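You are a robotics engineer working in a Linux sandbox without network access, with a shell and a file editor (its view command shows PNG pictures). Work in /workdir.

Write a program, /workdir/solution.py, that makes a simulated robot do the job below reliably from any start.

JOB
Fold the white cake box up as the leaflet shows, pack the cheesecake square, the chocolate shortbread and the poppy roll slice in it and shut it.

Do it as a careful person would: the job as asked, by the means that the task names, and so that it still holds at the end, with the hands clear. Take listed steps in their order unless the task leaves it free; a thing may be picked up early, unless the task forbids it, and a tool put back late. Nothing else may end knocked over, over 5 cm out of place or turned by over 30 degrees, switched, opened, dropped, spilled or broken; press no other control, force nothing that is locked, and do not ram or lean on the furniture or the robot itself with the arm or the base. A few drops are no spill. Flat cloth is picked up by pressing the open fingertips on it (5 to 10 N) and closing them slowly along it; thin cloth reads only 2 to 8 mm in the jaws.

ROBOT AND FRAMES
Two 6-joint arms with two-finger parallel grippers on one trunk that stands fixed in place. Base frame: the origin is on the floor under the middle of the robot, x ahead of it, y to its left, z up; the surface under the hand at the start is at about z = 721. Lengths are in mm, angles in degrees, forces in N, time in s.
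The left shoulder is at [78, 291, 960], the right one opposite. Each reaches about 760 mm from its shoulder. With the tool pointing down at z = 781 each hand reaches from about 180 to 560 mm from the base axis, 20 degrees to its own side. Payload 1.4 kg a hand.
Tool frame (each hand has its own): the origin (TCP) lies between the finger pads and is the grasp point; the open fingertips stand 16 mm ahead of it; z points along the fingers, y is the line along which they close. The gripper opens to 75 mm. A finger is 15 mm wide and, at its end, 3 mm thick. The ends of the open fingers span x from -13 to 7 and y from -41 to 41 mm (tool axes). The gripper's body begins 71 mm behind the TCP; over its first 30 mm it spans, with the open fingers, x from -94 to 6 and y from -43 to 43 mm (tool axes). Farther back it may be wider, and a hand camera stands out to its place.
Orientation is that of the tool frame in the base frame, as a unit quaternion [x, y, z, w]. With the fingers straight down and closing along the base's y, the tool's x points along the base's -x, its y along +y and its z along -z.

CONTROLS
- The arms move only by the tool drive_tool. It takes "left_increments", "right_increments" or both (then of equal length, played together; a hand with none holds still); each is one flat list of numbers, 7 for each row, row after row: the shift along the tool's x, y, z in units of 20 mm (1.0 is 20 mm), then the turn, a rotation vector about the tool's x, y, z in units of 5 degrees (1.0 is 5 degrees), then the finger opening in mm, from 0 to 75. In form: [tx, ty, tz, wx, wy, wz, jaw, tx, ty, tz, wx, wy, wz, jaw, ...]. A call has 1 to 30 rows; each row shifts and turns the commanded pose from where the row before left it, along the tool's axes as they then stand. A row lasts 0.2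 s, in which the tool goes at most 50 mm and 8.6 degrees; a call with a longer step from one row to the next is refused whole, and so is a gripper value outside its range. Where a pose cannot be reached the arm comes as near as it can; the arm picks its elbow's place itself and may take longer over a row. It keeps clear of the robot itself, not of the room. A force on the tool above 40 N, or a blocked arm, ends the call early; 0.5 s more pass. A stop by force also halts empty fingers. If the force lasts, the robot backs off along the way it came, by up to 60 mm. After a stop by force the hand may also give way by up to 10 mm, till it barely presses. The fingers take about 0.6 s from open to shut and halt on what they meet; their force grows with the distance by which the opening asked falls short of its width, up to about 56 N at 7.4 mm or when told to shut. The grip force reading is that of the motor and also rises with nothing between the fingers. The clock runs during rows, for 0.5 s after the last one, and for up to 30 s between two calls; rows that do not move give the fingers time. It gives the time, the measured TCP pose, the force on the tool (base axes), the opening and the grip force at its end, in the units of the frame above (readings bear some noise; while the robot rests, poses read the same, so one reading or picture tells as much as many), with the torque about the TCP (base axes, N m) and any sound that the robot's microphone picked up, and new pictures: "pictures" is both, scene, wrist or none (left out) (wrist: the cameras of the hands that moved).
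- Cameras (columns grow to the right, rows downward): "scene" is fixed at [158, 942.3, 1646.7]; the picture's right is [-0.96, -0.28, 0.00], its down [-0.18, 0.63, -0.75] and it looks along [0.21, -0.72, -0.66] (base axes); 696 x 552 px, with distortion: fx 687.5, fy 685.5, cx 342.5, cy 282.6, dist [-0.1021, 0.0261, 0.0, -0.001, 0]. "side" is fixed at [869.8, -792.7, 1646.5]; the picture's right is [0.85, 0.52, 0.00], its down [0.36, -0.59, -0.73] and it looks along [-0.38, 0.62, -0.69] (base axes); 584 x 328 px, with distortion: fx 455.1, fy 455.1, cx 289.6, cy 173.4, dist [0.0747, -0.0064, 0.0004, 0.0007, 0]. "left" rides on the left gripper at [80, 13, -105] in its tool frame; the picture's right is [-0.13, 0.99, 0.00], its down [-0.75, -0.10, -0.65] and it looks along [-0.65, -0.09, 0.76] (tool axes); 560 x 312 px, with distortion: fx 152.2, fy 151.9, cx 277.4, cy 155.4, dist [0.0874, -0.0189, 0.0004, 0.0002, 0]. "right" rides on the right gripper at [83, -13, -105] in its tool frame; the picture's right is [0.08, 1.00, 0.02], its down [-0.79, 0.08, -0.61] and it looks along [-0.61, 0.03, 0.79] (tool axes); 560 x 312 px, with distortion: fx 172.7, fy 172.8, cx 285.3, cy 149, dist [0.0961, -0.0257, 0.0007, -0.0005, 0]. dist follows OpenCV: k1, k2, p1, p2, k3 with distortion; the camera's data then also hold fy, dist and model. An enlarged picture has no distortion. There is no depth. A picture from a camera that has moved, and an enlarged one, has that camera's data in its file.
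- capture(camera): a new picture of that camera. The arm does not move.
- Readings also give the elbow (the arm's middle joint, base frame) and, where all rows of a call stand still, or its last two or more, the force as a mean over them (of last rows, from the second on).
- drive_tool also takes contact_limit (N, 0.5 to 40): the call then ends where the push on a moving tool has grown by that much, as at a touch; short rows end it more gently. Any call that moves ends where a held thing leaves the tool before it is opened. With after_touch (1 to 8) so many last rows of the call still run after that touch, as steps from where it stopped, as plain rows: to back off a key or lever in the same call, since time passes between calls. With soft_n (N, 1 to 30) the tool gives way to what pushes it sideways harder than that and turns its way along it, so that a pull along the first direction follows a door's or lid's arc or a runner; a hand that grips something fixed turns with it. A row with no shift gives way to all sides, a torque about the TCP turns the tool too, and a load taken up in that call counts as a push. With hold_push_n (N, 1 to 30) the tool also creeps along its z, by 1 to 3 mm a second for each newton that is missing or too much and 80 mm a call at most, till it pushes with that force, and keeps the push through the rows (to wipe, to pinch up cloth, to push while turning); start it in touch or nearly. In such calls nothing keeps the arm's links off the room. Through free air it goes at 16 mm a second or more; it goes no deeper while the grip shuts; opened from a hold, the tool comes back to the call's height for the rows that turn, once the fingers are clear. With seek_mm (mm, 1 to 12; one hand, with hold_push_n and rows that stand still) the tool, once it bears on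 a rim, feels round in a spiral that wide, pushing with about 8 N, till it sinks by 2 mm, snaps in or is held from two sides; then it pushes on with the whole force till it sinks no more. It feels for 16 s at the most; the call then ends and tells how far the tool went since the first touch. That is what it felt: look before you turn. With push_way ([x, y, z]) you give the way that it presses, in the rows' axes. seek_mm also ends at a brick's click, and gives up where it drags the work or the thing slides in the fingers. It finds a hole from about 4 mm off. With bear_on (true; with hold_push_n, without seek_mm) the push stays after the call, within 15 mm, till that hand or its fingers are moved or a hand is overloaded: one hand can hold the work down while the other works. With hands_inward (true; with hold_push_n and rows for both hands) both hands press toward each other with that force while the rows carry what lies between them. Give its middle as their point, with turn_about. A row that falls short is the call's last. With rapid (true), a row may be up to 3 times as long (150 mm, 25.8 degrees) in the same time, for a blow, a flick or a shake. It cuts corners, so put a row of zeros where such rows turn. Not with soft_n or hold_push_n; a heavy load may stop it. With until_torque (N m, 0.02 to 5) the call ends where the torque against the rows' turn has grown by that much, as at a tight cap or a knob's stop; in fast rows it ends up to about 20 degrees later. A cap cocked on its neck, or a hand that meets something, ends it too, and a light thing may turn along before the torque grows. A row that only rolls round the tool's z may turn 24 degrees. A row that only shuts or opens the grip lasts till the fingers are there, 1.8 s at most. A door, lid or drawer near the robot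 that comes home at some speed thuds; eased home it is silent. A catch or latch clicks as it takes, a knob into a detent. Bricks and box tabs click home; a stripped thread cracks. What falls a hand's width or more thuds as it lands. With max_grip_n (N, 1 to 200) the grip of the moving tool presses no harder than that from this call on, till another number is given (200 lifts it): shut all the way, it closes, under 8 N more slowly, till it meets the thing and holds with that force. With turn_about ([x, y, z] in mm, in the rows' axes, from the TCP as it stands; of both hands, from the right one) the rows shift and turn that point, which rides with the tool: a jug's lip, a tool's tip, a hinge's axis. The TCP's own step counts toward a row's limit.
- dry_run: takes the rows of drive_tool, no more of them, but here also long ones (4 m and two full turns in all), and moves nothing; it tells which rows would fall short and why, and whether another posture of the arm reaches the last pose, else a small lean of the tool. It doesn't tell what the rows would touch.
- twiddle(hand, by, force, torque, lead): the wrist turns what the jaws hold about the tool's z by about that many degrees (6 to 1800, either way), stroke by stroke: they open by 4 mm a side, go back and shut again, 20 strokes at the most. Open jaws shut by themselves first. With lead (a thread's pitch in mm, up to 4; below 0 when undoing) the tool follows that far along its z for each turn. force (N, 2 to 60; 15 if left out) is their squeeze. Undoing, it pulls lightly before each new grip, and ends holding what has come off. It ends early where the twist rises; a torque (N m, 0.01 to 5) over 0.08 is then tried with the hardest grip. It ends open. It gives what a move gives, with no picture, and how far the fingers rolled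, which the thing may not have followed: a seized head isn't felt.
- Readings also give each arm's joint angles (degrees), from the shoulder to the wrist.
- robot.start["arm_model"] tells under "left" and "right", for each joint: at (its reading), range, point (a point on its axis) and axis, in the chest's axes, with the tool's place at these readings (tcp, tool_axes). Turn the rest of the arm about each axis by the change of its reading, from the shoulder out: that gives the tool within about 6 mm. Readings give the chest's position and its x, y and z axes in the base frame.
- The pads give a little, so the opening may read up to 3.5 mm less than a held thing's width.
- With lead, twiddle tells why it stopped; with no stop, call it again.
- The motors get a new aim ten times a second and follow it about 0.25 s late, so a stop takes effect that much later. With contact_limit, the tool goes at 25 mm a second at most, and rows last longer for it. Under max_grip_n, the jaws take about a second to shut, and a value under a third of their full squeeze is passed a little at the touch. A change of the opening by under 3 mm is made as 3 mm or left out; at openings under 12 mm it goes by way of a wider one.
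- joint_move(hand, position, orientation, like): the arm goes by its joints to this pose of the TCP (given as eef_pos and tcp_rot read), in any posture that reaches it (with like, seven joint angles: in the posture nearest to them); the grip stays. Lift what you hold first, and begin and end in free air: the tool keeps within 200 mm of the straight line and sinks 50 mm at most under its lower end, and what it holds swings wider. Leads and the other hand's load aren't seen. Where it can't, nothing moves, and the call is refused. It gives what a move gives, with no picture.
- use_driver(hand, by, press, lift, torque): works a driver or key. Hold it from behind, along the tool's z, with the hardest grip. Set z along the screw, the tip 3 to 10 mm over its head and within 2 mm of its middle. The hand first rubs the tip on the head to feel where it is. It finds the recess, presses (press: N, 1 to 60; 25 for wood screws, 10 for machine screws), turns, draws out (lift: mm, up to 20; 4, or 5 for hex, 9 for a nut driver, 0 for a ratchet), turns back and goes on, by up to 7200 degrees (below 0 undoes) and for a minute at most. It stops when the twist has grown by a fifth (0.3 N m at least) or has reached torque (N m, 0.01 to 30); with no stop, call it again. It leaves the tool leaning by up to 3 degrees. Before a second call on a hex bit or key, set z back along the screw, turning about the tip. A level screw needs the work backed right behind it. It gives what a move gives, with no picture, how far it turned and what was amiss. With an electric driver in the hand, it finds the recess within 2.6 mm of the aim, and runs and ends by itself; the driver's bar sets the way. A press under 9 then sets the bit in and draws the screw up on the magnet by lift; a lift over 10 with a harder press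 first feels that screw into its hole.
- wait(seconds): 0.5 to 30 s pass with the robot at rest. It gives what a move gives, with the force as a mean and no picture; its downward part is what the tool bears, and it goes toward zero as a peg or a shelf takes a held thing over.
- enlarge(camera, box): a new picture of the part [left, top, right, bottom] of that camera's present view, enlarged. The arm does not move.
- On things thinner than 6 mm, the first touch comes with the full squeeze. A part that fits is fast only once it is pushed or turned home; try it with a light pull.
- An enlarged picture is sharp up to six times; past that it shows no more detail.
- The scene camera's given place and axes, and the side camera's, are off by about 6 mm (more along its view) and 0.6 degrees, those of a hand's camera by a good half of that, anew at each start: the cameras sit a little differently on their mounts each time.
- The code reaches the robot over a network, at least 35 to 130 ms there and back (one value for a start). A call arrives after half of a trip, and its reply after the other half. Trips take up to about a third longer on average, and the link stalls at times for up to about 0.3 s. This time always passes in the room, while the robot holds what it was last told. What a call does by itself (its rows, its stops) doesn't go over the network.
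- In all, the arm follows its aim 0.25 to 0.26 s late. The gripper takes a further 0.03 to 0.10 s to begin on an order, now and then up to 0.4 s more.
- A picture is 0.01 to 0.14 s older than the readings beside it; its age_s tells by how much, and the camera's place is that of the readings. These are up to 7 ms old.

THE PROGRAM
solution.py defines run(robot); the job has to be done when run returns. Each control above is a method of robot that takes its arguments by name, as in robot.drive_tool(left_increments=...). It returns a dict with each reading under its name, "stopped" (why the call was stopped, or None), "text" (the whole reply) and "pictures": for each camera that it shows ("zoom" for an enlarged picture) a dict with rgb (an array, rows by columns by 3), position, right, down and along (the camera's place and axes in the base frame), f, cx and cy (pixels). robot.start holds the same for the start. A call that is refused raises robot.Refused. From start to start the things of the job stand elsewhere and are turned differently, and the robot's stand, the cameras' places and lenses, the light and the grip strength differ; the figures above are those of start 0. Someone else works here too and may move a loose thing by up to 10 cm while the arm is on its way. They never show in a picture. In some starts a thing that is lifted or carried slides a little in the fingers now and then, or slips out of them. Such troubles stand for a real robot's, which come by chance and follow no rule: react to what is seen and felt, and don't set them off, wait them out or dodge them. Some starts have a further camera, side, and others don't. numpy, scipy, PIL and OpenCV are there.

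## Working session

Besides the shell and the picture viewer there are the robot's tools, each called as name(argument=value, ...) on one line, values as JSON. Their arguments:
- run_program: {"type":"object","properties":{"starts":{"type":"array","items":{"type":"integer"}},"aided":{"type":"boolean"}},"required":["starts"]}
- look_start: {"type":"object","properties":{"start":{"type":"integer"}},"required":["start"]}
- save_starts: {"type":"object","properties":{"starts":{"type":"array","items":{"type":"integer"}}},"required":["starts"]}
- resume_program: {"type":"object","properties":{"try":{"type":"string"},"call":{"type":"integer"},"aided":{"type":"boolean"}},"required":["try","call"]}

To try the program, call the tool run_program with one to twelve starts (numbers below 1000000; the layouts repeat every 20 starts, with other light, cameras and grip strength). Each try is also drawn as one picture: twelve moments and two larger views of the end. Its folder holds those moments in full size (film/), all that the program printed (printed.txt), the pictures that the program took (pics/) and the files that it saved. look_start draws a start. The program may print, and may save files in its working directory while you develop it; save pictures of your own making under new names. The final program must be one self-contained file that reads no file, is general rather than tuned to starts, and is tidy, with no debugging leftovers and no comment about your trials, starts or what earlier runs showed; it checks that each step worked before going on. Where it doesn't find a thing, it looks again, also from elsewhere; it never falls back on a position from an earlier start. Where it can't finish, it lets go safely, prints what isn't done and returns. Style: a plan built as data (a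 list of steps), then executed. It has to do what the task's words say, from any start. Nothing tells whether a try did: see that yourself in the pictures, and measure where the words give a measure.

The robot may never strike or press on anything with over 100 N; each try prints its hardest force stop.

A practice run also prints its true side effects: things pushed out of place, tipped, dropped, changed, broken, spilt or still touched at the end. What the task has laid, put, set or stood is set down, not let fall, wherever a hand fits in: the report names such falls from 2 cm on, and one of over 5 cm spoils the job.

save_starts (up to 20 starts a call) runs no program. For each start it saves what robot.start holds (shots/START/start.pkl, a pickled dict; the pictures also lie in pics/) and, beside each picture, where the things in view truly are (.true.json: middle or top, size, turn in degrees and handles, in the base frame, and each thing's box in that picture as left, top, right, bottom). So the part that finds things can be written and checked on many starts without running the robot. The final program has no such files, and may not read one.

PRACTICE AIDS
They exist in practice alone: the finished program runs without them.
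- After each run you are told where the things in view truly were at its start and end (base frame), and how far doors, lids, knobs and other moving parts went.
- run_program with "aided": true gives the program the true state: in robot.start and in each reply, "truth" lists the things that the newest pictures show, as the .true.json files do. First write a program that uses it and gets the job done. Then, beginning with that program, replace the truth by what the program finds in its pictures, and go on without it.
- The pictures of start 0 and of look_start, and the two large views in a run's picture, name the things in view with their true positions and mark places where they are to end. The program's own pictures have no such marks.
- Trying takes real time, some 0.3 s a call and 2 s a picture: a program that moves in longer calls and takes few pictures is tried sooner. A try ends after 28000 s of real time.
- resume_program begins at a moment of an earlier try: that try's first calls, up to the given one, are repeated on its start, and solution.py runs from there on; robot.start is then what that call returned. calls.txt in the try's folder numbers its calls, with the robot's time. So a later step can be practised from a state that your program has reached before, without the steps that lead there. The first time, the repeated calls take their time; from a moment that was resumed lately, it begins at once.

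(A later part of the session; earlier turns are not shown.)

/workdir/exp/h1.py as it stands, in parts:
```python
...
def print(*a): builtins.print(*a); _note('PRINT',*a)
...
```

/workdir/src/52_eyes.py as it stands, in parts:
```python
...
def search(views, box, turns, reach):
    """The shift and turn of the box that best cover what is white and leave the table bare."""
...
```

```bash
cd /workdir && cat src/60_fold.py
```

```text
# ---------------------------------------------------------------- folding

PRESS = 22.                                         # newtons that pin the card down
CREASE_TIME = 5.                                    # seconds for a held fold to take its set
CURLED = dict.fromkeys(family("front wall"), 68)    # the front wall, rolled but not caught
UPRIGHT = {"back wall": 90, "lid": 12}              # the open lid, pushed up by a finger
SHUT = {"back wall": 89, "lid": 91, "flap": 88}
LENGTHWISE = list(product((180, 0), (0, -15, 15, -30, 30)))     # azimuths and pitches with the jaws along the box


def rest_after(angle):
    """The angle to which a crease springs back."""
    return max(0., .64 * (angle - 13))


def shut_to(angle):
    """The box in its own frame, with the back wall upright and the lid at an angle."""
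    return FLAT.folded({"back wall": 90, "lid": angle})


def lengthwise(ways, jaw):
    """Options for the lists of ways that a function gives for an azimuth and a pitch."""
    for detail in LENGTHWISE:
        poses = [way.pose for part in ways(*detail) for way in part]
        yield from (Option(hand, poses, jaw, detail) for hand in HANDS)


class Folder(Handler):
    """The moves that fold the box. Each gives the folds that it expects to have made."""

    def across(self, name, stances, jaw, pitches, makeshifts=()):
        """Bring a hand over a crease that lies on the table, with its jaws across it.

        Gives the hand, the crease's frame, the tool's turn in it, and the outer fingertip by the opening."""
        options = [Option(hand, [H @ placed(p, rot(-Y, tilt) @ R) for p, tilt in stances], jaw, (along, way, pitch),
                          PLENTY if pitch in pitches else SCANT + 2.5)
                   for pitch, along, way in product((*pitches, *makeshifts), (0, .3, -.3, .55, -.55, .75, -.75), (1, -1))
                   for H, R in [self.edge_frame(name, along, way, pitch)] for hand in HANDS]
        (hand, _, _, (along, way, pitch), _), = self.prepare(self.clear(options, 0, family(name) + ["lid"]))
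        return hand, *self.edge_frame(name, along, way, pitch), lambda jaw: vec(HEEL * np.sign(pitch), way * jaw / 2, 16)

    def prise(self, name):
        """Lift a lying panel: one fingertip pins the card down, the other pad rolls the edge up."""
        rig, length = self.rig, width_of(name)
        roll = 24 if self.box.folds[name] < 4 else 40
        hand, H, R, finger = self.across(name, (((length - 28, 0, 68), -5), ((length - 28, 0, 2), -5),
                                                ((length - 42, 0, 25), roll)), 75, (20, 15, 27), [10])
        arm, fold = rig.arms[hand], self.box.folds[name]
        reach, height = length * cosd(fold), length * sind(fold)

        def stance(point, tilt, at):
            return H @ placed(point, rot(-Y, tilt) @ R, at)

        outer, inner, inward = finger(75), finger(-75), -H[:3, 0]
        rig.move(hand, stance([reach + 9, 0, 12], -5, outer))
        rig.move(hand, stance([reach + 9, 0, -2], -5, outer), step=5)
        goal = reach - 3
        for _ in range(4):
            T = stance([goal, 0, -2], -5, outer)
            rig.move(hand, T, step=3, push=wrench(T, (outer, inward - Z)))
            short = apply(inv(H) @ arm.pose, outer)[0] - (reach - 2)
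            if short < 0:
                break
            goal -= short + 2
        T = stance(apply(inv(H) @ arm.pose, outer) * [1, 1, 0] - 2 * Z, -1.2, outer)
        rig.move(hand, T, swing=2, push=wrench(T, (outer, -3 * Z)))
        rig.move(hand, raised(T, -1.5), push=wrench(T, (outer, -PRESS / 3 * Z), (inner, -PRESS * 2 / 3 * Z)))
        rig.jaws(hand, 68.5)
        pin = apply(inv(H) @ arm.pose, finger(-arm.width)) * [1, 1, 0] - 2 * Z
        behind, ways, top = arm.width - reach, [], fold
        for angle in np.arange(fold + 4, 100, 4):
            edge = vec(behind + length * cosd(angle), length * sind(angle))
            width = np.sqrt(edge @ edge - height ** 2)
            tilt = heading(edge) - heading((width, height))
            if tilt <= roll:
                T, top = stance(pin, tilt - 1.2, finger(-width)), angle
                squeeze = min(3.3 + .8 * len(ways), 6)
                ways.append(Way(T, min(68.5, width - squeeze), wrench(T, (finger(-width), -PRESS * Z))))
        rig.play({hand: ways})
        rig.wait(2)
        caught = arm.grip > 2
        T = stance(pin * [1, 1, 0], 5, finger(-75))
        rig.play({hand: ways[::-2] + rig.line(hand, T, jaw=75, after=ways[0])})
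        rig.move(hand, raised(T, 8), raised(T, 65))
        return {name: rest_after(top) if caught else fold}

    def stand(self, name, angle):
        """Gather a half-raised panel into the jaws and crease it well past upright."""
        rig, heel = self.rig, vec(HEEL, 0, 16)
        wide = min(75, WALL * cosd(self.box.folds[name]) + 30)
        hand, H, R, _ = self.across(name, (((.36 * wide, 0, 77), 0), ((.36 * wide, 0, 6), 0), ((0, 0, 26), angle - 90)),
                                    wide, (20, 14, 27, 9))

        def astride(width, height):
            return H @ placed([.36 * width, 0, height], R, heel)

        rig.move(hand, astride(wide, 15), astride(wide, 4))
        rig.play({hand: [Way(astride(w, 4), w) for w in (*np.linspace(wide, 0, 12), 0, 0)]})
        T = H @ about(np.zeros(3), rot(-Y, angle - 90)) @ inv(H) @ astride(
            0, max(3, apply(inv(H) @ rig.arms[hand].pose, heel)[2]))
        rig.move(hand, T, swing=4, push=wrench(T, (TIP, -3 * Z)))
        rig.wait(2)
        rig.move(hand, astride(0, 5))
        rig.play({hand: [Way(astride(w, 6), w) for w in (15, 30, 45)]})
        rig.move(hand, astride(45, 75))
        return {name: rest_after(angle - 4)}

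    def overfold(self, name, force, angle):
        """Pin the card with one finger and press a standing panel far over with the other; it springs back upright."""
        rig, length = self.rig, width_of(name)
        pin = -min(71 - length * cosd(self.box.folds[name]), length + 7) * X
        reach = -pin[0] - 20
        hand, H, R, finger = self.across(name, ((pin + [45, 0, 77], 0), (pin + [38, 0, 2], 0), (pin + [17, 0, 13], 39)),
                                         75, (0, 12, -12, 24, -24))

        def on(bend):
            return reach * vec(cosd(bend), 0, sind(bend))

        def spanning(tip, pinning, bending=0.):
            width = min(np.linalg.norm(tip - pin), 75)
            T = H @ placed(pin - Z, rot(-Y, heading((tip - pin)[::2])) @ R, finger(-width))
            return Way(T, width, wrench(T, (finger(-width), -pinning * Z), (finger(width), -bending * Z)))

        level = pin + [75, 0, 4]
        over = [spanning(level, 12), spanning(pin + [67, 0, 27], 12), spanning(on(112), 12, 1),
                spanning(on(128), 12, 3), spanning(on(143), 9, 7)]
        T = H @ placed(on(angle), rot(-Y, 33) @ R, finger(14))
        rig.move(hand, *(H @ placed(pin + offset, R) for offset in ([45, 0, 30], [38, 0, 12])), step=12)
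        rig.follow(hand, spanning(level, 0), spanning(level, 6), over[0], *over, step=6)
        rig.follow(hand, Way(T, 14, wrench(T, (finger(14), -force * Z))), step=2)
        rig.wait(CREASE_TIME)
        last = spanning(pin + [74, 0, 12], 0)
        rig.follow(hand, *over[:0:-1], last, step=6)
        rig.move(hand, raised(last.pose, 8), raised(last.pose, 72))
        return {**dict.fromkeys(family(name), -9), name: rest_after(angle - 1)}

    def pinches(self, name, grasps, legs, flip):
        """Ways to hold a panel by its faces while the box goes through some legs of shapes.

        A grasp is a point of the panel and the direction in which the fingers point there.
        With a lead, the closing jaws gather the panel into a later shape of the first leg."""
        frames = [shape.frame(name) for leg in legs for shape in leg]
        for lead, (point, direction), hand in product((0, 2, 4), grasps, HANDS):
            z = vec(cosd(direction), sind(direction), 0)
            arc = [F @ placed([*point, 0], np.c_[np.cross(flip * Z, z), flip * Z, z]) for F in frames[lead:]]
            first = placed(legs[0][0].at(name, *point), arc[0][:3, :3], (0, -flip * min(12, 4 * lead), 16))
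            yield Option(hand, [backed(first, 55), first, *arc], 56, (len(legs[0]) - lead, direction, flip, lead))

    def ear(self, name):
        """Pinch an ear and bend it far in, while the other hand holds the box down."""
        rig, (g, end) = self.rig, np.sign(PANELS[name].hinge[:2])
        keen, legs, point = g * end, self.box.legs({name: 160}, {name: 96}), (121 * g, 131 * end)
        work, hold = self.prepare(
            (option for flip, leans in ((keen, (0, 15, -12)), (-keen, (15, 6, 25)))
             for option in self.pinches(name, [(point, 90 + 90 * g + keen * lean) for lean in leans], legs, flip)),
            [*self.holds(product((0, -45 * g), (-60, -115, -180) if end > 0 else (50, -220, -290))),
             *self.handles(["front wall"] * int(end < 0), [0], 0)])
        hand, (_, first, *arc), _, (farthest, *_), _ = work
        take, leave = (self.seize, self.release) if "front wall" in hold.detail else (self.hold, self.let_go)
        take(hold)
        rig.move(hand, first, step=12)
        rig.follow(hand, *[Way(arc[0], 0)] * 3)
        rig.move(hand, *arc[1:farthest], swing=7)
        rig.wait(CREASE_TIME)
        rig.move(hand, *arc[farthest:], swing=7)
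        rig.jaws(hand, 36)
        rig.move(hand, backed(arc[-1], 55))
        leave(hold)
        return {name: 90}

    def front(self):
        """Raise the front wall, roll the inner wall over the ears and squeeze its tabs home."""
        rig = self.rig

        def bent(*angles):
            return FLAT.folded(dict(zip(family("front wall"), angles)))

        def ways(azimuth, pitch):
            def way(point, tilt, width, up=0.):
                at = (HEEL * np.sign(pitch), cosd(azimuth) * width / 2, 16 - up)
                return Way(self.box.T @ placed(point, rot(-X, tilt) @ downward(azimuth, pitch), at), width)

            def rolled(top, inner, height, clear):
                shape = bent(90, top, inner)
                point = shape.at("inner wall", 0, 183, -1)
                span = shape.at("front wall", 0, 89.6 + height, -1 - clear) - point
                return way(point, np.clip(-heading(span[1:]), 0, 38), np.linalg.norm(span))

            under = [way([0, 210, z], 40, 0) for z in (60, 12, 2)]
            up = [way(bent(*a).at("inner wall", 0, 194, -4), 40, 0, 15) for a in ((5, 2, 2), (15, 7, 7), (30, 10, 10))]
            up += [way(bent(*a).at("inner wall", 0, 182, -3), 40, width) for a, width in (((56, 8, 8), 30), ((80, 7, 7), 56))]
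            return under, up, [rolled(*knot) for knot in ((40, 13, 44, 4), (75, 13, 34, 4), (92, 28, 24, 3), (92, 55, 20, 2))]

        work, hold = self.prepare(lengthwise(ways, 30),
                                  self.handles(("near side", "far side"), (3, -2), 35, (0, .45, -.45, .8, -.8)))
        hand, (under, up, roll) = work.hand, ways(*work.detail)
        _, _, leaning, upright, lifted = hold.poses
        down = wrench(leaning, (TIP, -15 * Z))
        self.seize(hold)
        rig.follow(hand, *under, step=20)
        rig.move(hold.hand, lifted, step=10)
        rig.follow(hand, up[0])
        rig.follow(hold.hand, Way(leaning, 0))
        rig.move(hold.hand, leaning, push=down)
        rig.follow(hand, *up[1:])
        rig.move(hold.hand, upright, push=down)
        rig.follow(hand, *roll, step=5, swing=3)
        self.latch(hand, downward(*work.detail), HEEL * np.sign(work.detail[1]))
        self.release(hold)
        if "click" not in rig.heard:
            return CURLED
        self.eyes.believe(self.box.folded(LATCHED))

    def latch(self, hand, R, corner):
        """Squeeze the tabs along the base, slide them into their slots and press on the wall till they click."""
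        rig, arm = self.rig, self.rig.arms[hand]

        def at(y, height):
            return self.box.T @ placed([0, y, height], R, (corner, 0, 16))

        def astride(height, width, jaw=None):
            return Way(at(90.5 - width / 2, height), width if jaw is None else jaw)

        def press(T, force):
            rig.move(hand, T, push=wrench(T, (TIP, -force * Z)))
            rig.move(hand, T)

        rig.heard = ""
        for height, rise in ((12, 6), (8, 12), (5, 18)):
            rig.follow(hand, astride(height, 22))
            rig.follow(hand, astride(height + rise / 2, 12), *[astride(height + rise, 7, 0)] * 3)
            doubled = arm.width < 8.5
            if doubled:
                rig.jaws(hand, 0, max_grip_n=9)
                press(astride(5, 7).pose, 15)
            ridge = apply(inv(self.box.T) @ arm.pose, TIP)[1] - 1.5
            rig.play({hand: [astride(8, 22)] * 3}, max_grip_n=200)
            if doubled and "click" not in rig.heard:
                rig.follow(hand, astride(WALL + 14, 22), *[Way(at(ridge, WALL + z), 0) for z in (14, 14, 5)], step=14)
                rig.settle(hand, 1)
                rig.move(hand, at(ridge, WALL - 2))
                press(at(ridge, WALL), PRESS)
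                rig.follow(hand, Way(at(ridge, WALL + 14), 0), *[astride(WALL + 14, 22)] * 2)
            if "click" in rig.heard:
                break
        rig.move(hand, astride(75, 22).pose)

    def leaning(self, azimuth, pitch, point, tilt, force=(0, 0, 0)):
        """The shut fingertips at a point of the box, with the hand leaning toward the box's back."""
        T = self.box.T @ placed(point, rot(X, tilt) @ downward(azimuth, pitch), (HEEL * np.sign(pitch), 0, 16))
        return Way(T, 0, wrench(T, (TIP, self.box.T[:3, :3] @ force)))

    def under_lid(self, reach, *detail):
        """Ways that take the fingertips under the lid, and ways that push it upright."""
        return ([self.leaning(*detail, [0, -reach - y, z], 45) for y, z in ((62, 85), (42, 11), (0, 7))],
                [self.leaning(*detail, FLAT.folded({"back wall": a, "lid": 12}).at("lid", 0, -reach, -4),
                              np.clip(95 - a, 20, 45)) for a in range(10, 91, 10)])

    def tippers(self, lean):
        return self.handles(["front wall"], (0, lean), 42)

    def hoist(self, hand, hold, under, up):
        """Tip the box so that a finger gets under the lid, and push lid and back wall upright."""
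        rig, (_, _, level, tipped, _) = self.rig, hold.poses
        self.seize(hold)
        rig.follow(hand, under[1], step=20)
        rig.move(hold.hand, tipped, swing=3)
        rig.follow(hand, under[2], up[0], step=15)
        rig.move(hold.hand, level, swing=3, push=wrench(level, (TIP, -6 * Z)))
        rig.follow(hand, *up[1:], step=20)
        rig.wait(CREASE_TIME)
        self.eyes.look(UPRIGHT)
        if self.box.folds["back wall"] < 70:
            raise Failure("the lid has not come up")

    def raise_back(self):
        """Crease the back wall by standing it up with the lid; then lay the lid back to work on it."""
        rig = self.rig

        def ways(*detail):
            down = [self.leaning(*detail, FLAT.folded({"back wall": a}).at("lid", 0, -333, -4), np.clip(95 - a, 20, 45))
                    for a in (85, 70, 55, 40, 25)]
            onto = [self.leaning(*detail, [0, y, z], 20) for y, z in ((-375, 125), (-350, 200), (-240, 170), (-240, 2))]
            return *self.under_lid(333, *detail), down + onto

        work, hold = self.prepare(lengthwise(ways, 0), self.tippers(12), shapes=self.box.legs(UPRIGHT)[0])
        (under, up, down), (_, _, level, _, lifted) = ways(*work.detail), hold.poses
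        self.hoist(work.hand, hold, under, up)
        rig.follow(work.hand, *down, step=20)
        rig.move(hold.hand, lifted, step=10)
        rig.wait(CREASE_TIME)
        rig.move(hold.hand, level, step=10)
        self.let_go(work)
        self.release(hold)
        return {"back wall": 0, "lid": 0}

    def shut(self):
        """One hand brings the lid over; the other bends the flap in behind the front wall."""
        rig = self.rig

        def pushing(*detail):
            over = [self.leaning(*detail, shut_to(lid).at("lid", 0, -141.6 - s, -1), tilt,
                                 90 / s * vec(0, cosd(lid), -sind(lid)))
                    for lid, s, tilt in ((22, 130, 22), (34, 110, 27), (46, 90, 33), (56, 78, 39), (68, 70, 44))]
            brace = [self.leaning(*detail, [0, y, z], 44) for y, z in ((-35, 98), (-108, 70), (-105, 40), (-92, 40), (-140, 92))]
            return *self.under_lid(293, *detail), over, brace

        def blocking(*detail):
            return [[self.leaning(*detail, [0, y, z], -52) for y, z in ((145, 70), (110, 22), (94, 22))]]

        def tucking(azimuth, pitch):
            def astride(lid, ahead, below, lift=0, force=0):
                back = shut_to(lid).at("lid", 0, -282, -1)
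                span = shut_to(lid).at("lid", 0, -313.6) + [0, ahead, -below] - back
                width = np.linalg.norm(span)
                T = self.box.T @ placed(back + lift * Z, rot(X, heading(span[1:])) @ downward(azimuth, pitch),
                                        (HEEL * np.sign(pitch), cosd(azimuth) * width / 2, 16))
                return Way(T, width, wrench(T, (TIP, -force * self.box.T[:3, 1])))

            return ([astride(*knot) for knot in ((66, 42, 22, 50), (66, 42, 22), (69, 25, 22))],
                    [astride(*knot) for knot in ((69, -3, 22, 0, 1.5), (78, -4, 21, 0, 1.5), (82, 2, 5), (84, -10, 0), (90, -10, 0))])

        lying = self.box.folds["back wall"] + self.box.folds["lid"] < 18
        work, *holds, block, tuck = self.prepare(lengthwise(pushing, 0), *[self.tippers(19)] * int(lying),
                                                 lengthwise(blocking, 0), lengthwise(tucking, 60),
                                                 shapes=self.box.legs(UPRIGHT)[0])
        for hold in holds:
            self.hoist(work.hand, hold, *self.under_lid(293, *work.detail))
            self.release(hold)
            self.eyes.look()
        rear, (under, up, over, (*brace, away)) = work.hand, pushing(*work.detail)
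        fore, (against,), (straddle, inward) = block.hand, blocking(*block.detail), tucking(*tuck.detail)
        rig.follow(fore, *against, step=15)
        if not lying:
            rig.follow(rear, *under, *up, step=20)
        rig.follow(rear, *over)
        rig.move(fore, against[1].pose, against[0].pose, raised(against[0].pose, 90), straddle[0].pose)
        self.eyes.believe(self.box.folded({"lid": 67}))
        rig.follow(fore, *straddle)
        rig.follow(rear, *brace)
        for way in inward:
            rig.follow(fore, way, step=5)
        self.eyes.believe(self.box.folded(SHUT))
        rig.wait(2 * CREASE_TIME)
        self.let_go(tuck)
        rig.move(rear, away.pose)
        return SHUT

    def is_shut(self):
        """Whether the lid's front edge is down at the rim, where the bent flap can only hang inside."""
        _, ahead, height = apply(inv(self.box.T), self.box.at("flap", 0, -313.6))
        return ahead > 60 and height < WALL + 9 and self.box.folds["flap"] > 50
```

```bash
cd /workdir && sed -n 1,125p src/40_rig.py
```

```text
# ---------------------------------------------------------------- moving

ARM_GAP = 18.                                       # least room between the two arms


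def gap(a, b):
    """Least distance between two sets of balls."""
    (p, r), (q, s) = a, b
    p, q = p.reshape(-1, 3), q.reshape(-1, 3)
    return (cdist(p, q) - np.resize(r, len(p))[:, None] - np.resize(s, len(q))).min()


def raised(T, height):
    return pose(height * Z) @ T


def backed(T, distance):
    return T @ pose(-distance * Z)


class Rig:
    """Moves the two arms by true poses."""

    def __init__(self, robot):
        self.robot = robot
        self.reply = robot.start
        self.arms = {h: Arm(robot.start, h) for h in HANDS}
        self.heard = ""
        self.room = Room(721.)
        self.clutter = cKDTree(np.zeros((1, 3)))
        self.random = np.random.default_rng(0)
        self.chosen, self.shunned = [], []          # postures in use, and those that have led to a mishap

    def other(self, hand):
        return HANDS[hand == "left"]

    def take(self, reply):
        self.reply = reply
        self.heard += reply.get("heard") or ""
        for arm in self.arms.values():
            arm.read(reply)

    def wait(self, seconds):
        self.take(self.robot.wait(seconds=seconds))

    def rows(self, paths):
        """The drive rows of {hand: [Way, ...]}, and the entry that each row belongs to."""
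        rows, entries = {h: [] for h in paths}, []
        for i in range(max(map(len, paths.values()))):
            aims = {h: self.arms[h].aim(p[min(i, len(p) - 1)]) for h, p in paths.items()}
            n = 1 + int(max(max(apart(self.arms[h].command, T) / vec(45, 8)) for h, T in aims.items()))
            entries += [i] * n
            for h, T in aims.items():
                arm = self.arms[h]
                stops = [blend(arm.command, T, k / n) for k in range(n + 1)]
                for A, B in zip(stops, stops[1:]):
                    step = inv(A) @ B
                    rows[h].append([*step[:3, 3] / 20, *np.degrees(rotvec(step[:3, :3])) / 5, arm.jaw])
                arm.command = T
        return rows, entries

    def play(self, paths, slips=3, **options):
        """Drive the hands along their ways; the card may slip in the fingers so many times."""
        resting = {h: [Way(arm.goal, arm.jaw, arm.push)] for h, arm in self.arms.items()}
        rows, entries = self.rows(paths)
        for i in range(0, len(entries), 30):
            try:
                self.take(self.robot.drive_tool(**options, **{
                    h + "_increments": [float(x) for r in rows[h][i:i + 30] for x in r] for h in rows}))
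            except self.robot.Refused as refusal:
                self.anchor()
                raise Failure(refusal) from None
            trace(self, paths)
            why = self.reply["stopped"] or any("out of reach" in key for key in self.reply) and "out of reach"
            if why:
                self.anchor()
                row = re.search(r"row (\d+)", why)
                if "held thing" not in why or not slips:
                    raise Failure(why)
                k = entries[min(i + (int(row[1]) if row else 30), len(entries)) - 1]
                return self.play({**resting, **{h: p[min(k, len(p) - 1):] for h, p in paths.items()}},
                                 slips - 1, **options)

    def anchor(self):
        """Make sure of the poses that the motors aim at, since rows only add to them."""
        for hand, arm in self.arms.items():
            for shift in ([0, 0, 0], [10, 0, 10], [25, 15 * arm.side, 25]):
                T = pose(shift) @ arm.reading
                try:
                    self.take(self.robot.joint_move(hand=hand, position=T[:3, 3].tolist(),
                                                    orientation=Rotation.from_matrix(T[:3, :3]).as_quat().tolist()))
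                    break
                except self.robot.Refused:
                    T = arm.reading
            arm.restart(T)

    def line(self, hand, *goals, jaw=None, push=FREE, step=20., swing=5., after=None):
        """Rows along straight lines through the goals; the push changes gradually."""
        arm = self.arms[hand]
        at, opening, now = after or Way(arm.goal, arm.jaw, arm.push)
        poses, rows = [], []
        for goal in goals:
            n = 1 + int(max(apart(at, goal) / vec(step, swing)))
            poses += [blend(at, goal, (k + 1) / n) for k in range(n)]
            at = goal
        while poses or np.linalg.norm(push - now) > 1e-6:
            now = push + (now - push) * max(0, 1 - 3 / (np.linalg.norm((push - now)[:3]) + 1e-9))
            rows.append(Way(poses.pop(0) if poses else at, opening if jaw is None else jaw, now))
        return rows

    def move(self, hand, *goals, **how):
        return self.play({hand: self.line(hand, *goals, **how)})

    def follow(self, hand, *knots, step=8., swing=4.):
        """Go through some ways, with pose and opening changing together."""
        arm = self.arms[hand]
        rows = []
        for a, b in zip((Way(arm.goal, arm.jaw, arm.push), *knots), knots):
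            n = 1 + int(max(*apart(a.pose, b.pose) / vec(step, swing), abs(b.jaw - a.jaw) / 14))
            rows += [Way(blend(a.pose, b.pose, s), a.jaw + s * (b.jaw - a.jaw), a.push + s * (b.push - a.push))
                     for s in np.arange(1, n + 1) / n]
        self.play({hand: rows})

    def jaws(self, hand, opening, **options):
        arm = self.arms[hand]
```

```bash
cd /workdir && cat > grips.py <<'E'
import glob,re,sys
for p in sorted(glob.glob('/workdir/runs/'+sys.argv[1]+'/log.txt')):
    o=p.split('/')[3][4:]+' '; cur=None
    for l in open(p):
        if l.startswith('inspect'):
            if cur: o+=fmt(cur)
            cur=[float(l.split()[-1])]
        m=re.search(r' w([\d.]+) g(\d+) (che|cho|pop)\[(.*?)\]t(\d+)',l)
        if m and cur is not None: cur.append((m[3],float(m[1]),int(m[2]),int(m[5]),m[4].split()[2]))
        fmt=lambda c: f"{c[1][0]}{c[1][1]:.0f}-{c[1][1]-min(x[1] for x in c[1:]):.0f}g{max(x[2] for x in c[1:])}t{max(x[3] for x in c[1:])} " if len(c)>1 else '- '
    if cur: o+=fmt(cur)
    print(o)
E
python3 grips.py '06[0347]*'
```

```text
start80 - - - 
start82 - - - 
start88 - - - 
start89 - - - 
start90 - - - 
start93 - - - 
start101 - - - 
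start103 - - - - 
start104 
start106 - - - 
start107 - - - - 
start115 - - - - - 
start117 - - - 
start118 - - - 
start119 - - - 
start122 - - - 
start124 - - - - 
start125 - - - - 
start131 - - - - - - - 
start132 - - - 
start134 - - - - - - 
start136 - - 
start140 che46-3g5t11 cho48-0g3t1 pop49-4g4t2 
start142 che50-4g6t1 cho50-0g4t21 pop49-4g4t4 
start144 pop51-6g8t0 che44-0g6t7 cho47-0g1t0 cho46-4g5t1 pop46-0g5t2 
start145 
start148 che46-4g8t9 cho48-3g5t1 pop49-1g9t6 
start149 
start150 che49-13g8t32 cho46-6g6t23 pop43-0g4t3 
start153 che42-0g3t1 cho48-0g11t0 cho45-3g5t33 pop50-5g8t10 
start154 che48-5g13t0 cho48-3g6t16 pop51-3g6t1 
start157 che46-4g5t9 - - cho49-3g5t27 pop49-4g7t1 
```

```bash
cd /workdir && grep -h -o "out of reach': .\{0,230\}" runs/06[0347]*/log.txt runs/059*/log.txt | cut -c15-260; grep -h "PRINT Trouble" runs/06[0347]*/log.txt | sed 's/PRINT Trouble on trying to //; s/row [0-9]*/row/; s/(readings.*//' | cut -c1-130 | sort | uniq -c | sort -rn; sed -n 125,213p src/40_rig.py
```

```text
     10 pack the chocolate shortbread: the chocolate shortbread is not to be seen
      9 prise the far side off the table: there is no room for it
      5 raise the back wall and the lid: there is no room for it
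      5 raise the back wall and the lid: the lid has not come up
      3 pack the poppy roll slice: the box has moved
      3 pack the chocolate shortbread: the chocolate shortbread has moved
      2 roll the front wall over the ears: stopped in row (left hand): the force on the tool passed its limit at 41 N (the readings are fr
      2 roll the front wall over the ears: out of reach
      2 prise the near side off the table: stopped in row (left hand): the force on the tool passed its limit at 40 N (the readings are fr
      2 prise the far side off the table: out of reach
      2 pack the chocolate shortbread: stopped in row (right hand): the held thing left the tool; the commanded pose is now the measured o
      2 pack the cheesecake square: the cheesecake square has moved
      1 stand the far wing up: stopped in row (right hand): the force on the tool passed its limit at 40 N (the readings are from after th
      1 stand the far side up: stopped in row (left hand): the force on the tool passed its limit at 40 N (the readings are from after the
      1 shut the lid: out of reach
      1 roll the front wall over the ears: stopped in row (left hand): the force on the tool passed its limit at 40 N (the readings are fr
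      1 prise the near side off the table: stopped in row (left hand): the force on the tool passed its limit at 41 N (the readings are fr
      1 prise the far side off the table: stopped in row (left hand): the force on the tool passed its limit at 40 N (the readings are fro
      1 pack the poppy roll slice: the poppy roll slice has moved
      1 pack the poppy roll slice: stopped in row (right hand): the held thing left the tool; the commanded pose is now the measured one
      1 pack the chocolate shortbread: stopped in row (left hand): the held thing left the tool; the commanded pose is now the measured on
      1 pack the chocolate shortbread: out of reach
      1 pack the cheesecake square: the cheesecake square is not in the fingers
      1 pack the cheesecake square: stopped in row (right hand): the held thing left the tool; the commanded pose is now the measured one
      1 pack the cheesecake square: stopped in row (left hand): the held thing left the tool; the commanded pose is now the measured one
        arm = self.arms[hand]
        rows = 2 + int(abs(opening - arm.width) / 25)
        return self.play({hand: [Way(arm.goal, opening, arm.push)] * rows}, **options)

    def settle(self, hand, tolerance=1.5, tries=2):
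        """Take out what friction has left of the way to the goal."""
        arm = self.arms[hand]
        for _ in range(tries):
            if np.linalg.norm(apply(arm.pose, TIP) - apply(arm.goal, TIP)) < tolerance:
                break
            e = arm.q_goal + arm.bend(arm.q_goal) - arm.q - arm.bend(arm.q, arm.way)
            matters = np.abs(e) * np.linalg.norm(arm.jacobian(arm.q, TIP)[1][:3], axis=0) > .6
            arm.trim = arm.trim + np.where(matters, e, 0)
            arm.lead = np.where(matters & (e * arm.lead < 0), .6 * np.sign(e), arm.lead)
            self.play({hand: [Way(arm.goal, arm.jaw, arm.push)]})
        arm.trim = np.zeros(6)

    def sweep(self, hand, poses, jaw):
        """The balls of an arm at each of some poses."""
        arm = self.arms[hand]
        return arm.balls(arm.ik(poses)[0], jaw)

    def body(self, hand):
        arm = self.arms[hand]
        return arm.balls(np.array([arm.q, arm.ik(arm.command)[0]]), arm.width)

    def gaps(self, hand, q, jaw):
        """An arm's distance from the other arm, from the robot's body and from all else."""
        p, r = self.arms[hand].balls(q, jaw)
        free = np.min([p[..., 2] - self.room.table, self.room.from_things(p),
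                       self.clutter.query(p, distance_upper_bound=100)[0]], 0)
        return vec(gap((p, r), self.body(self.other(hand))), from_body(self.arms[hand], q, jaw).min(), (free - r).min())

    def route(self, hand, goal):
        """Joint angles along a free way to a pose, or None."""
        arm, here, random = self.arms[hand], self.arms[hand].goal, self.random
        gaps = partial(self.gaps, hand, jaw=max(arm.width, arm.jaw))
        wanted = np.minimum(gaps(arm.ik([here, goal])[0]) - 2, vec(ARM_GAP + 15, 15, 22))
        tries = [[]] + [[raised(T, max(0, top - T[2, 3])) for T in (here, goal)]
                        for top in max(here[2, 3], goal[2, 3]) + vec(0, 30, 60, 100, 150)]
        for k in range(240):
            shift = random.normal(size=3) * (20 + k / 3) + vec(0, arm.side * k / 3, 40)
            via = pose(shift) @ blend(here, goal, random.uniform())
            tries.append([[via], [raised(here, 50), via, raised(goal, 50)],
                          [pose(shift) @ here, pose(shift) @ goal]][k % 3])
        best, shortfall = None, 8
        for poses in tries:
            knots, spare = arm.ik([here, *poses, goal])
            if shortfall > 0 and (spare[1:-1] > 4).all():
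                q = np.vstack([np.linspace(a, b, 2 + int(np.abs((b - a) / np.radians([2, 2, 2, 3, 3, 4])).max()))[1:]
                               for a, b in zip(knots, knots[1:])])
                if (lack := (wanted - gaps(q)).max()) < shortfall:
                    best, shortfall = q, lack
        return best

    def travel(self, hand, goal, jaw=None):
        """Go through free air; the other arm makes room where it has to."""
        arm = self.arms[hand]
        if gap(self.sweep(hand, [goal], 75), self.body(self.other(hand))) < ARM_GAP - 5:
            self.park(self.other(hand))
        q = self.route(hand, goal)
        if q is None and not self.arms[self.other(hand)].push.any():
            self.park(self.other(hand))
            q = self.route(hand, goal)
        if q is None:
            raise Failure(f"the {hand} hand has no free way")
        ways = [Way(T, arm.jaw, FREE) for T in arm.fk(q[1::2])]
        return self.play({hand: ways + [Way(goal, arm.jaw if jaw is None else jaw, FREE)] * 2})

    def park(self, hand):
        arm = self.arms[hand]
        for x, y, z in ((200, 40, 190), (180, 0, 230), (160, 90, 200)):
            goal = placed(vec(*arm.foot[:2], self.room.table) + [x, arm.side * y, z], downward(180 - 25 * arm.side, -10))
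            if max(apart(arm.goal, goal)) < 3:
                return
            q = self.route(hand, goal)
            if q is not None:
                return self.play({hand: [Way(T, arm.jaw, FREE) for T in (*arm.fk(q[1::2]), goal)]})
        raise Failure(f"the {hand} hand cannot get out of the way")

    def retreat(self):
        """Let go of everything and draw the hands back."""
        for hand, arm in self.arms.items():
            T, holding = arm.goal, arm.grip > 2 and arm.width > .6
            with suppress(Failure):
                self.play({hand: [Way(T, arm.width + 18 * holding)] * 3}, max_grip_n=200)
            with suppress(Failure):
                if T[2, 3] < self.room.table + 85:
                    self.move(hand, raised(backed(T, 12), 12), raised(backed(T, 20), 60), step=12)
```

```bash
cd /workdir && grep -o "OOR.\{0,200\}" runs/06[0347]*/log.txt runs/059*/log.txt | sed 's/runs.//; s/.log.txt//; s/the //g' | cut -c1-230; grep -B3 "passed its limit" runs/06[0347]*/log.txt | grep -v PRINT | grep -v 149 | sed 's/runs.//; s/.log.txt//; s/the //g' | cut -c1-150 | head -40; grep -n "def restart" -A8 src/20_arm.py
```

```text
060_start89:OOR': "row 14 (row 14: arm would meet robot's body; short by 7.0 mm and 0.0 degrees)"}
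064_start125:OOR': "row 4 (row 4: arm would meet robot's body; short by 13.0 mm and 2.0 degrees)"}
064_start125:OOR': 'row 25 (row 25: joint 4, 6 at its end (1 is at shoulder); short by 2.0 mm and 6.0 degrees)'}
064_start131:OOR': "row 4 (row 4: arm would meet robot's body; short by 8.0 mm and 0.0 degrees)"}
067_start149:OOR': "row 14 (row 14: arm would meet robot's body; short by 4.0 mm and 0.0 degrees)"}
067_start149:OOR': "row 5 (row 5: arm would meet robot's body; short by 4.0 mm and 1.0 degrees)", 'heard': 'click, click'}
059_start69:OOR': "row 11 (row 11: arm would meet robot's body; short by 5.0 mm and 0.0 degrees)"}
059_start85:OOR': "row 1 (row 1: arm can't take that pose from this posture; short by 0.0 mm and 3.0 degrees)"}
060_start88-chosen [('left', (0, 1, 20))]
060_start88-    #97 l[111 3 79] e[-2 3 2] w75.0  
060_start88-    #101 l[110 5 8] e[-3 -1 2] w75.0  
060_start88:    #102 l[101 9 12] e[15 3 6] w23.8 g2 box[414,177,712]y-30t0 sF=50  {'stopped': 'stopped in row 8 (left hand): force on tool passed its 
--
063_start117-    #163 l[-95 44 5] e[3 2 2] w75.0 box[398,114,723]y-4t0  
063_start117-    #164 l[-94 45 3] e[0 0 2] w75.0  
063_start117-    #165 l[-94 46 2] e[2 1 3] w75.0  
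063_start117:    #166 l[-89 39 8] e[7 -5 10] w71.0 box[402,112,723]y-5t0  {'stopped': 'stopped in row 1 (left hand): force on tool passed its limit at
--
063_start119-    #221 l[-95 -8 6] e[2 -2 2] w74.9 box[384,136,728]y-2t0  
063_start119-    #222 l[-96 -9 3] e[-1 -1 2] w74.9  
063_start119-    #223 l[-96 -7 1] e[-1 0 2] w74.9 box[385,136,728]y-2t0  
063_start119:    #224 l[-94 -14 8] e[1 -6 9] w71.9 box[386,135,728]y-2t0  {'stopped': 'stopped in row 1 (left hand): force on tool passed its limit at
--
064_start132-    #70 l[97 44 2] e[5 1 -1] w75.1 box[365,17,722]y-4t0  
064_start132-    #71 l[97 43 0] e[0 -0 -0] w75.1  
064_start132-    #72 l[98 44 -1] e[1 0 -0] w74.8  
064_start132:    #73 l[103 37 8] e[6 -7 9] w68.7 box[363,16,722]y-4t0 sF=1  {'stopped': 'stopped in row 1 (left hand): force on tool passed its limit 
--
067_start140-chosen [('right', (-0.55, 1, 20))]
067_start140-    #516 r[106 -269 77] e[-3 2 0] w74.6  
067_start140-    #520 r[107 -266 7] e[-3 -1 1] w74.6  
067_start140:    #521 r[96 -264 8] e[13 1 2] w27.9 g2 box[329,124,724]y-7t1 wF=36  {'stopped': 'stopped in row 8 (right hand): force on tool passed it
--
067_start148-    #177 l[-92 52 4] e[-5 -1 0] w74.9 box[432,167,712]y-9t0  
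067_start148-    #178 l[-91 52 2] e[1 -0 1] w74.9  
067_start148-    #179 l[-92 52 2] e[-0 -0 2] w74.9 box[432,166,712]y-9t0  
067_start148:    #180 l[-94 60 9] e[-3 8 10] w69.2 box[434,166,712]y-10t0 sN=1  {'stopped': 'stopped in row 1 (left hand): force on tool passed its li
--
--
--
73:    def restart(self, command):
74-        """Take a pose as the one that the motors are aiming at."""
75-        self.command = command
76-        self.q_goal = self.ik(command)[0]
77-        self.trim, self.lead = np.zeros((2, 6))
78-        self.push = FREE
79-
80-    def read(self, reply):
81-        self.reading = pose(reply[self.name + "_eef_pos"],
```

```bash
cd /workdir && for r in 060_start89 064_start125 064_start131 067_start149 059_start69 059_start85; do for n in $(grep OOR runs/$r/log.txt | grep -o '^ *#[0-9]*' | tr -d ' #'); do echo "$r $n: $(grep OOR runs/$r/log.txt | grep "#$n " | cut -c1-60)"; grep -E "^ *($((n-1))|$n)\b" runs/$r/calls.txt | cut -c1-130; done; done; cat exp/dbg.py | head -70 | cut -c1-220
```

```text
060_start89 68:     #68 l[-37 22 2] e[2 -10 -0] w75.0 box[278,75,724]y16t0  
67 120.2 s drive_tool
68 123.6 s drive_tool
064_start125 285:     #285 l[16 79 18] e[11 -8 10] w6.6 g11 wt=88 iw=93  {'lef
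284 466.3 s drive_tool
285 467.6 s drive_tool
064_start125 697:     #697 l[101 -79 71] e[140 -44 -25] w42.5 g5  {'left hand 
696 1099.0 s drive_tool
697 1104.6 s drive_tool
064_start131 822:     #822 r[-27 -131 79] e[3 6 -6] w0.0 g42  {'right hand OOR
821 1219.2 s drive_tool
822 1220.6 s drive_tool
067_start149 69:     #69 l[-38 27 2] e[0 -6 -1] w75.0 box[275,80,724]y16t0  {
68 136.0 s drive_tool
69 139.4 s drive_tool
067_start149 326:     #326 l[8 84 9] e[2 -3 2] w6.4 g10 wt=89 iw=92  {'left ha
325 526.8 s drive_tool
326 528.4 s drive_tool
059_start69 67:     #67 l[-30 10 2] e[9 -23 -0] w74.9 box[288,63,724]y16t0  
66 115.5 s drive_tool
67 118.2 s drive_tool
059_start85 889:     #889 r[8 44 22] e[8 12 13] w58.0 popp[9,39,12]  {'right 
888 1323.4 s drive_tool
889 1325.1 s drive_tool
import pickle,time,traceback
np.set_printoptions(precision=1,suppress=True,linewidth=200,legacy='1.25')
LOG=open('log.txt','w')
import builtins
def note(*a): builtins.print(*[np.round(x,1) if isinstance(x,float) else x for x in a],file=LOG,flush=True)
SH={'left side':'sF','right side':'sN','left front ear':'feF','right front ear':'feN','left back ear':'beF','right back ear':'beN','front wall':'fw','wall top':'wt','inner wall':'iw','back wall':'bw','lid':'lid','left li
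def myname(n): return n.replace('left','far').replace('right','near').replace('lid ','')
AB={myname(k):v for k,v in SH.items()}
LAST={}; TRUE={'box':Box(np.eye(4))}
def soak(r):
    b=TRUE['box']; T=b.T; f=dict(b.folds)
    for t in r.get('truth') or []:
        if t['name']=='white cake box': T=pose(t['centre'],rot(Z,t['yaw']-180)); TRUE['tilt']=t['tilt']
        elif t['name'][15:] in SH and 'now' in t: f[myname(t['name'][15:])]=t['now']
        elif 'box' not in t['name']: TRUE[t['name']]=t
    b=Box(T,f)
    for t in r.get('truth') or []:
        if t['name']=='white cake box lid' and not any(u['name'].endswith('back wall') for u in r['truth']):
            a=np.arange(0,100,1.); b=b.folded({'back wall':a[np.argmin([np.linalg.norm(b.folded({'back wall':x}).at('lid',0,-227.6)-t['centre']) for x in a])]})
    TRUE['box']=b
LAST2={}
def tstr(full=False,L=LAST):
    b=TRUE['box']; s=''
    for k,v in [('box',"[%.0f,%.0f,%.0f]y%.0ft%s"%(*b.T[:3,3],heading(b.T[:3,0]),TRUE.get('tilt')))]+[(AB[n],'=%d'%round(b.folds[n])) for n in AB]+[(n[:4],'[%.0f,%.0f,%.0f]'%tuple(p) if abs(p).max()<90 else '=0') for n i
        if L.get(k,'=0')!=v or (full and v!='=0'): s+=k+v+' '
        L[k]=v
    return s
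DBG={'on':True,'n':0,'views':[],'looks':[],'eyes':None}
def trace(rig,paths):
    r=rig.reply; o=f"    #{DBG['n']}"; e=DBG['eyes']; Bi=inv(e.box.T) if e and e.box else np.eye(4)
    f=lambda v:'['+' '.join('%.0f'%x for x in v)+']'
    for h in paths:
        a=rig.arms[h]; p=apply(Bi@a.pose,TIP)
        o+=f" {h[0]}{f(p)} e{f(p-apply(Bi@a.goal,TIP))} w{a.width:.1f}"+(f" g{a.grip:.0f}" if a.grip>1 else '')
        for n in PASTRIES:
            if r.get('truth') and n in TRUE and a.width<62 and 'G' in DBG:
                c=apply(DBG['G'],vec(*TRUE[n]['centre'])-TRUE['box'].T[2,3]*Z)-apply(a.pose,BITE)
                if np.linalg.norm(c)<30: o+=f" {n[:3]}{f(c)}t{TRUE[n].get('tilt')}"
    ex={k:v for k,v in r.items() if v is not None and not k.startswith(('left_','right_','chest','left joints','right joints')) and k not in('text','time','pictures','truth','arm_model','stops so far') and not MOCK}
    note(o,tstr(L=LAST2) if r.get('truth') else '',str(ex).replace('out of reach, approached as far as the arm can','OOR')[:130] if ex else '')
class Counted:
    def __init__(s,robot): s.r=robot; s.start=robot.start; s.Refused=robot.Refused; soak(s.start)
    def __getattr__(s,k):
        def f(**a): DBG['n']+=1; r=getattr(s.r,k)(**a); soak(r); return r
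        return f
_vi=View.__init__
def _init(s,picture,table,arm=None,palette=None):
    _vi(s,picture,table,arm,palette); s.id=len(DBG['views']); b=TRUE['box']
    p=dict(picture); p['rgb']=cv2.imencode('.png',np.asarray(p['rgb']))[1]
    DBG['views'].append((p,table,arm and (arm.name,arm.q,arm.way,arm.push),b.T,b.folds,DBG['n']))
View.__init__=_init
def xyw(b): return np.r_[b.T[:3,3],heading(b.T[:3,0])]
def dump(rig,eyes,**more):
    S={k:v for k,v in rig.robot.start.items() if k!='pictures'}
    pickle.dump(dict(start=S,views=DBG['views'],looks=DBG['looks'],errors={h:a.errors for h,a in rig.arms.items()},table=rig.room.table,
        box=eyes.box and (eyes.box.T,eyes.box.folds),true={k:v for k,v in TRUE.items() if k!='box'},**more),open('d.pkl','wb'))
MOCK=[]
_aim=Arm.aim
def aim(s,way):
    q,spare=s.ik(way.pose)
    if spare<0: note("out of reach", s.name, float(spare), np.degrees(q))
    return _aim(s,way)
Arm.aim=aim
```

```bash
cd /workdir && python3 - <<'E'
import glob,re
for p in sorted(glob.glob('runs/05[679]*/log.txt')+glob.glob('runs/06[0347]*/log.txt')):
    st={}; o=[]; inn=False; cl=0; n=0
    for l in open(p):
        if l.startswith(('#','END')):
            if inn: o.append(f"fw{st.get('fw')} wt{st.get('wt')} iw{st.get('iw')} c{cl} n{n}")
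            inn='roll the front' in l; cl=n=0
        for k,v in re.findall(r'(fw|wt|iw)=(-?\d+)',l): st[k]=v
        cl+=l.count('click'); n+=l.startswith('    #')
    if len(o)>1 or (o and 'c2' not in o[0]): print(p.split('/')[1],o)
E
cat src/52_eyes.py | sed -n '/^def amended/,$p'
```

```text
057_start42 ['fw-8 wt25 iw3 c0 n35', 'fw-8 wt74 iw1 c0 n34', 'fw-7 wt74 iw1 c0 n34', 'fw-8 wt74 iw1 c0 n36']
057_start45 ['fw1 wtNone iwNone c0 n13', 'fw1 wtNone iwNone c0 n4', 'fw90 wt87 iw92 c2 n34']
059_start85 ['fw90 wt87 iw92 c0 n43', 'fw90 wt88 iw92 c2 n22']
060_start82 ['fw90 wt81 iw98 c0 n34', 'fw90 wt84 iw95 c0 n34', 'fw90 wt86 iw93 c0 n34', 'fw90 wt87 iw92 c2 n34']
064_start125 ['fw90 wt88 iw91 c0 n28', 'fw90 wt88 iw92 c2 n30']
067_start149 ['fw90 wt88 iw91 c2 n20', 'fw90 wt94 iw85 c0 n52', 'fw90 wt94 iw86 c0 n54', 'fw90 wt94 iw85 c0 n47']
def amended(views, box):
    """The box with its bent lid, wings and flap turned, if they are plainly not where it has them."""
    for name in family("lid"):
        if box.folds[name] > 55 and credit(views, box, family(name)) < 0:
            turned = max((box.folded({name: box.folds[name] + by}) for by in range(-45, 31, 3)),
                         key=lambda shape: credit(views, shape, family(name)))
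            if credit(views, turned, family(name)) > 8 and support(views, turned, family(name))[0] > .6:
                box = turned
    return box


def track(views, last, expected):
    """The box in some pictures, from how it was last seen and the folds that it should have got since."""
    steady = [name for name in NAMES if not any(name in family(other) for other in expected)]
    doubts = {name: 8. if name in expected else .7 for name in NAMES[1:] if last.folds[name] != LATCHED.get(name)}

    def scanned(box):
        for name, likeliest in expected.items():
            low, high = np.clip(np.sort([last.folds[name], likeliest]) + [-25, 25], -12, 116)
            box = max((box.folded({name: angle}) for angle in np.arange(low, high + 1, 4)), key=lambda shape: (
                credit(views, shape, family(name), 3) - abs(shape.folds[name] - likeliest) ** .5))
        return box

    def fits(box):
        box = fit(views, box, {}, (14, 9, 6, 4, 3), panels=steady)[0]
        seeds = [scanned(box)] + [fit(views, shape, dict.fromkeys(expected, 8.), (14, 9, 6))[0]
                                  for shape in (box, last.moved(box.T)) if expected]
        for seed in seeds:
            shape = fit(views, seed, doubts, (4, 3, 2, 2))[0]
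            yield credit(views, shape), support(views, shape)[0], shape

    best = max(fits(last.folded(expected)), key=by_merit)
    if best[1] < .7:
        best = max(best, *fits(search(views, last.folded(expected), range(-40, 41, 4), 170)), key=by_merit)
    return fit(views, amended(views, best[2]), {}, (4, 2))[0]


def find_blank(views, arms, table):
    """The flat blank, whichever way round it fits better, while the arms' errors are unknown."""
    def fitted(guess):
        for arm in arms:
            arm.errors = Arm.PRIOR
        return fit(views, guess, {}, (24, 18, 12, 8, 5, 3, 2), arms)[0]

    first = search(views, Box(pose([350, 0, table + CARD / 2])), range(-90, 90, 4), 600)
    second = search(views, first, range(168, 193, 4), 300)
    return fitted(max(first, second, key=lambda guess: support(views, fitted(guess))[1]))
```

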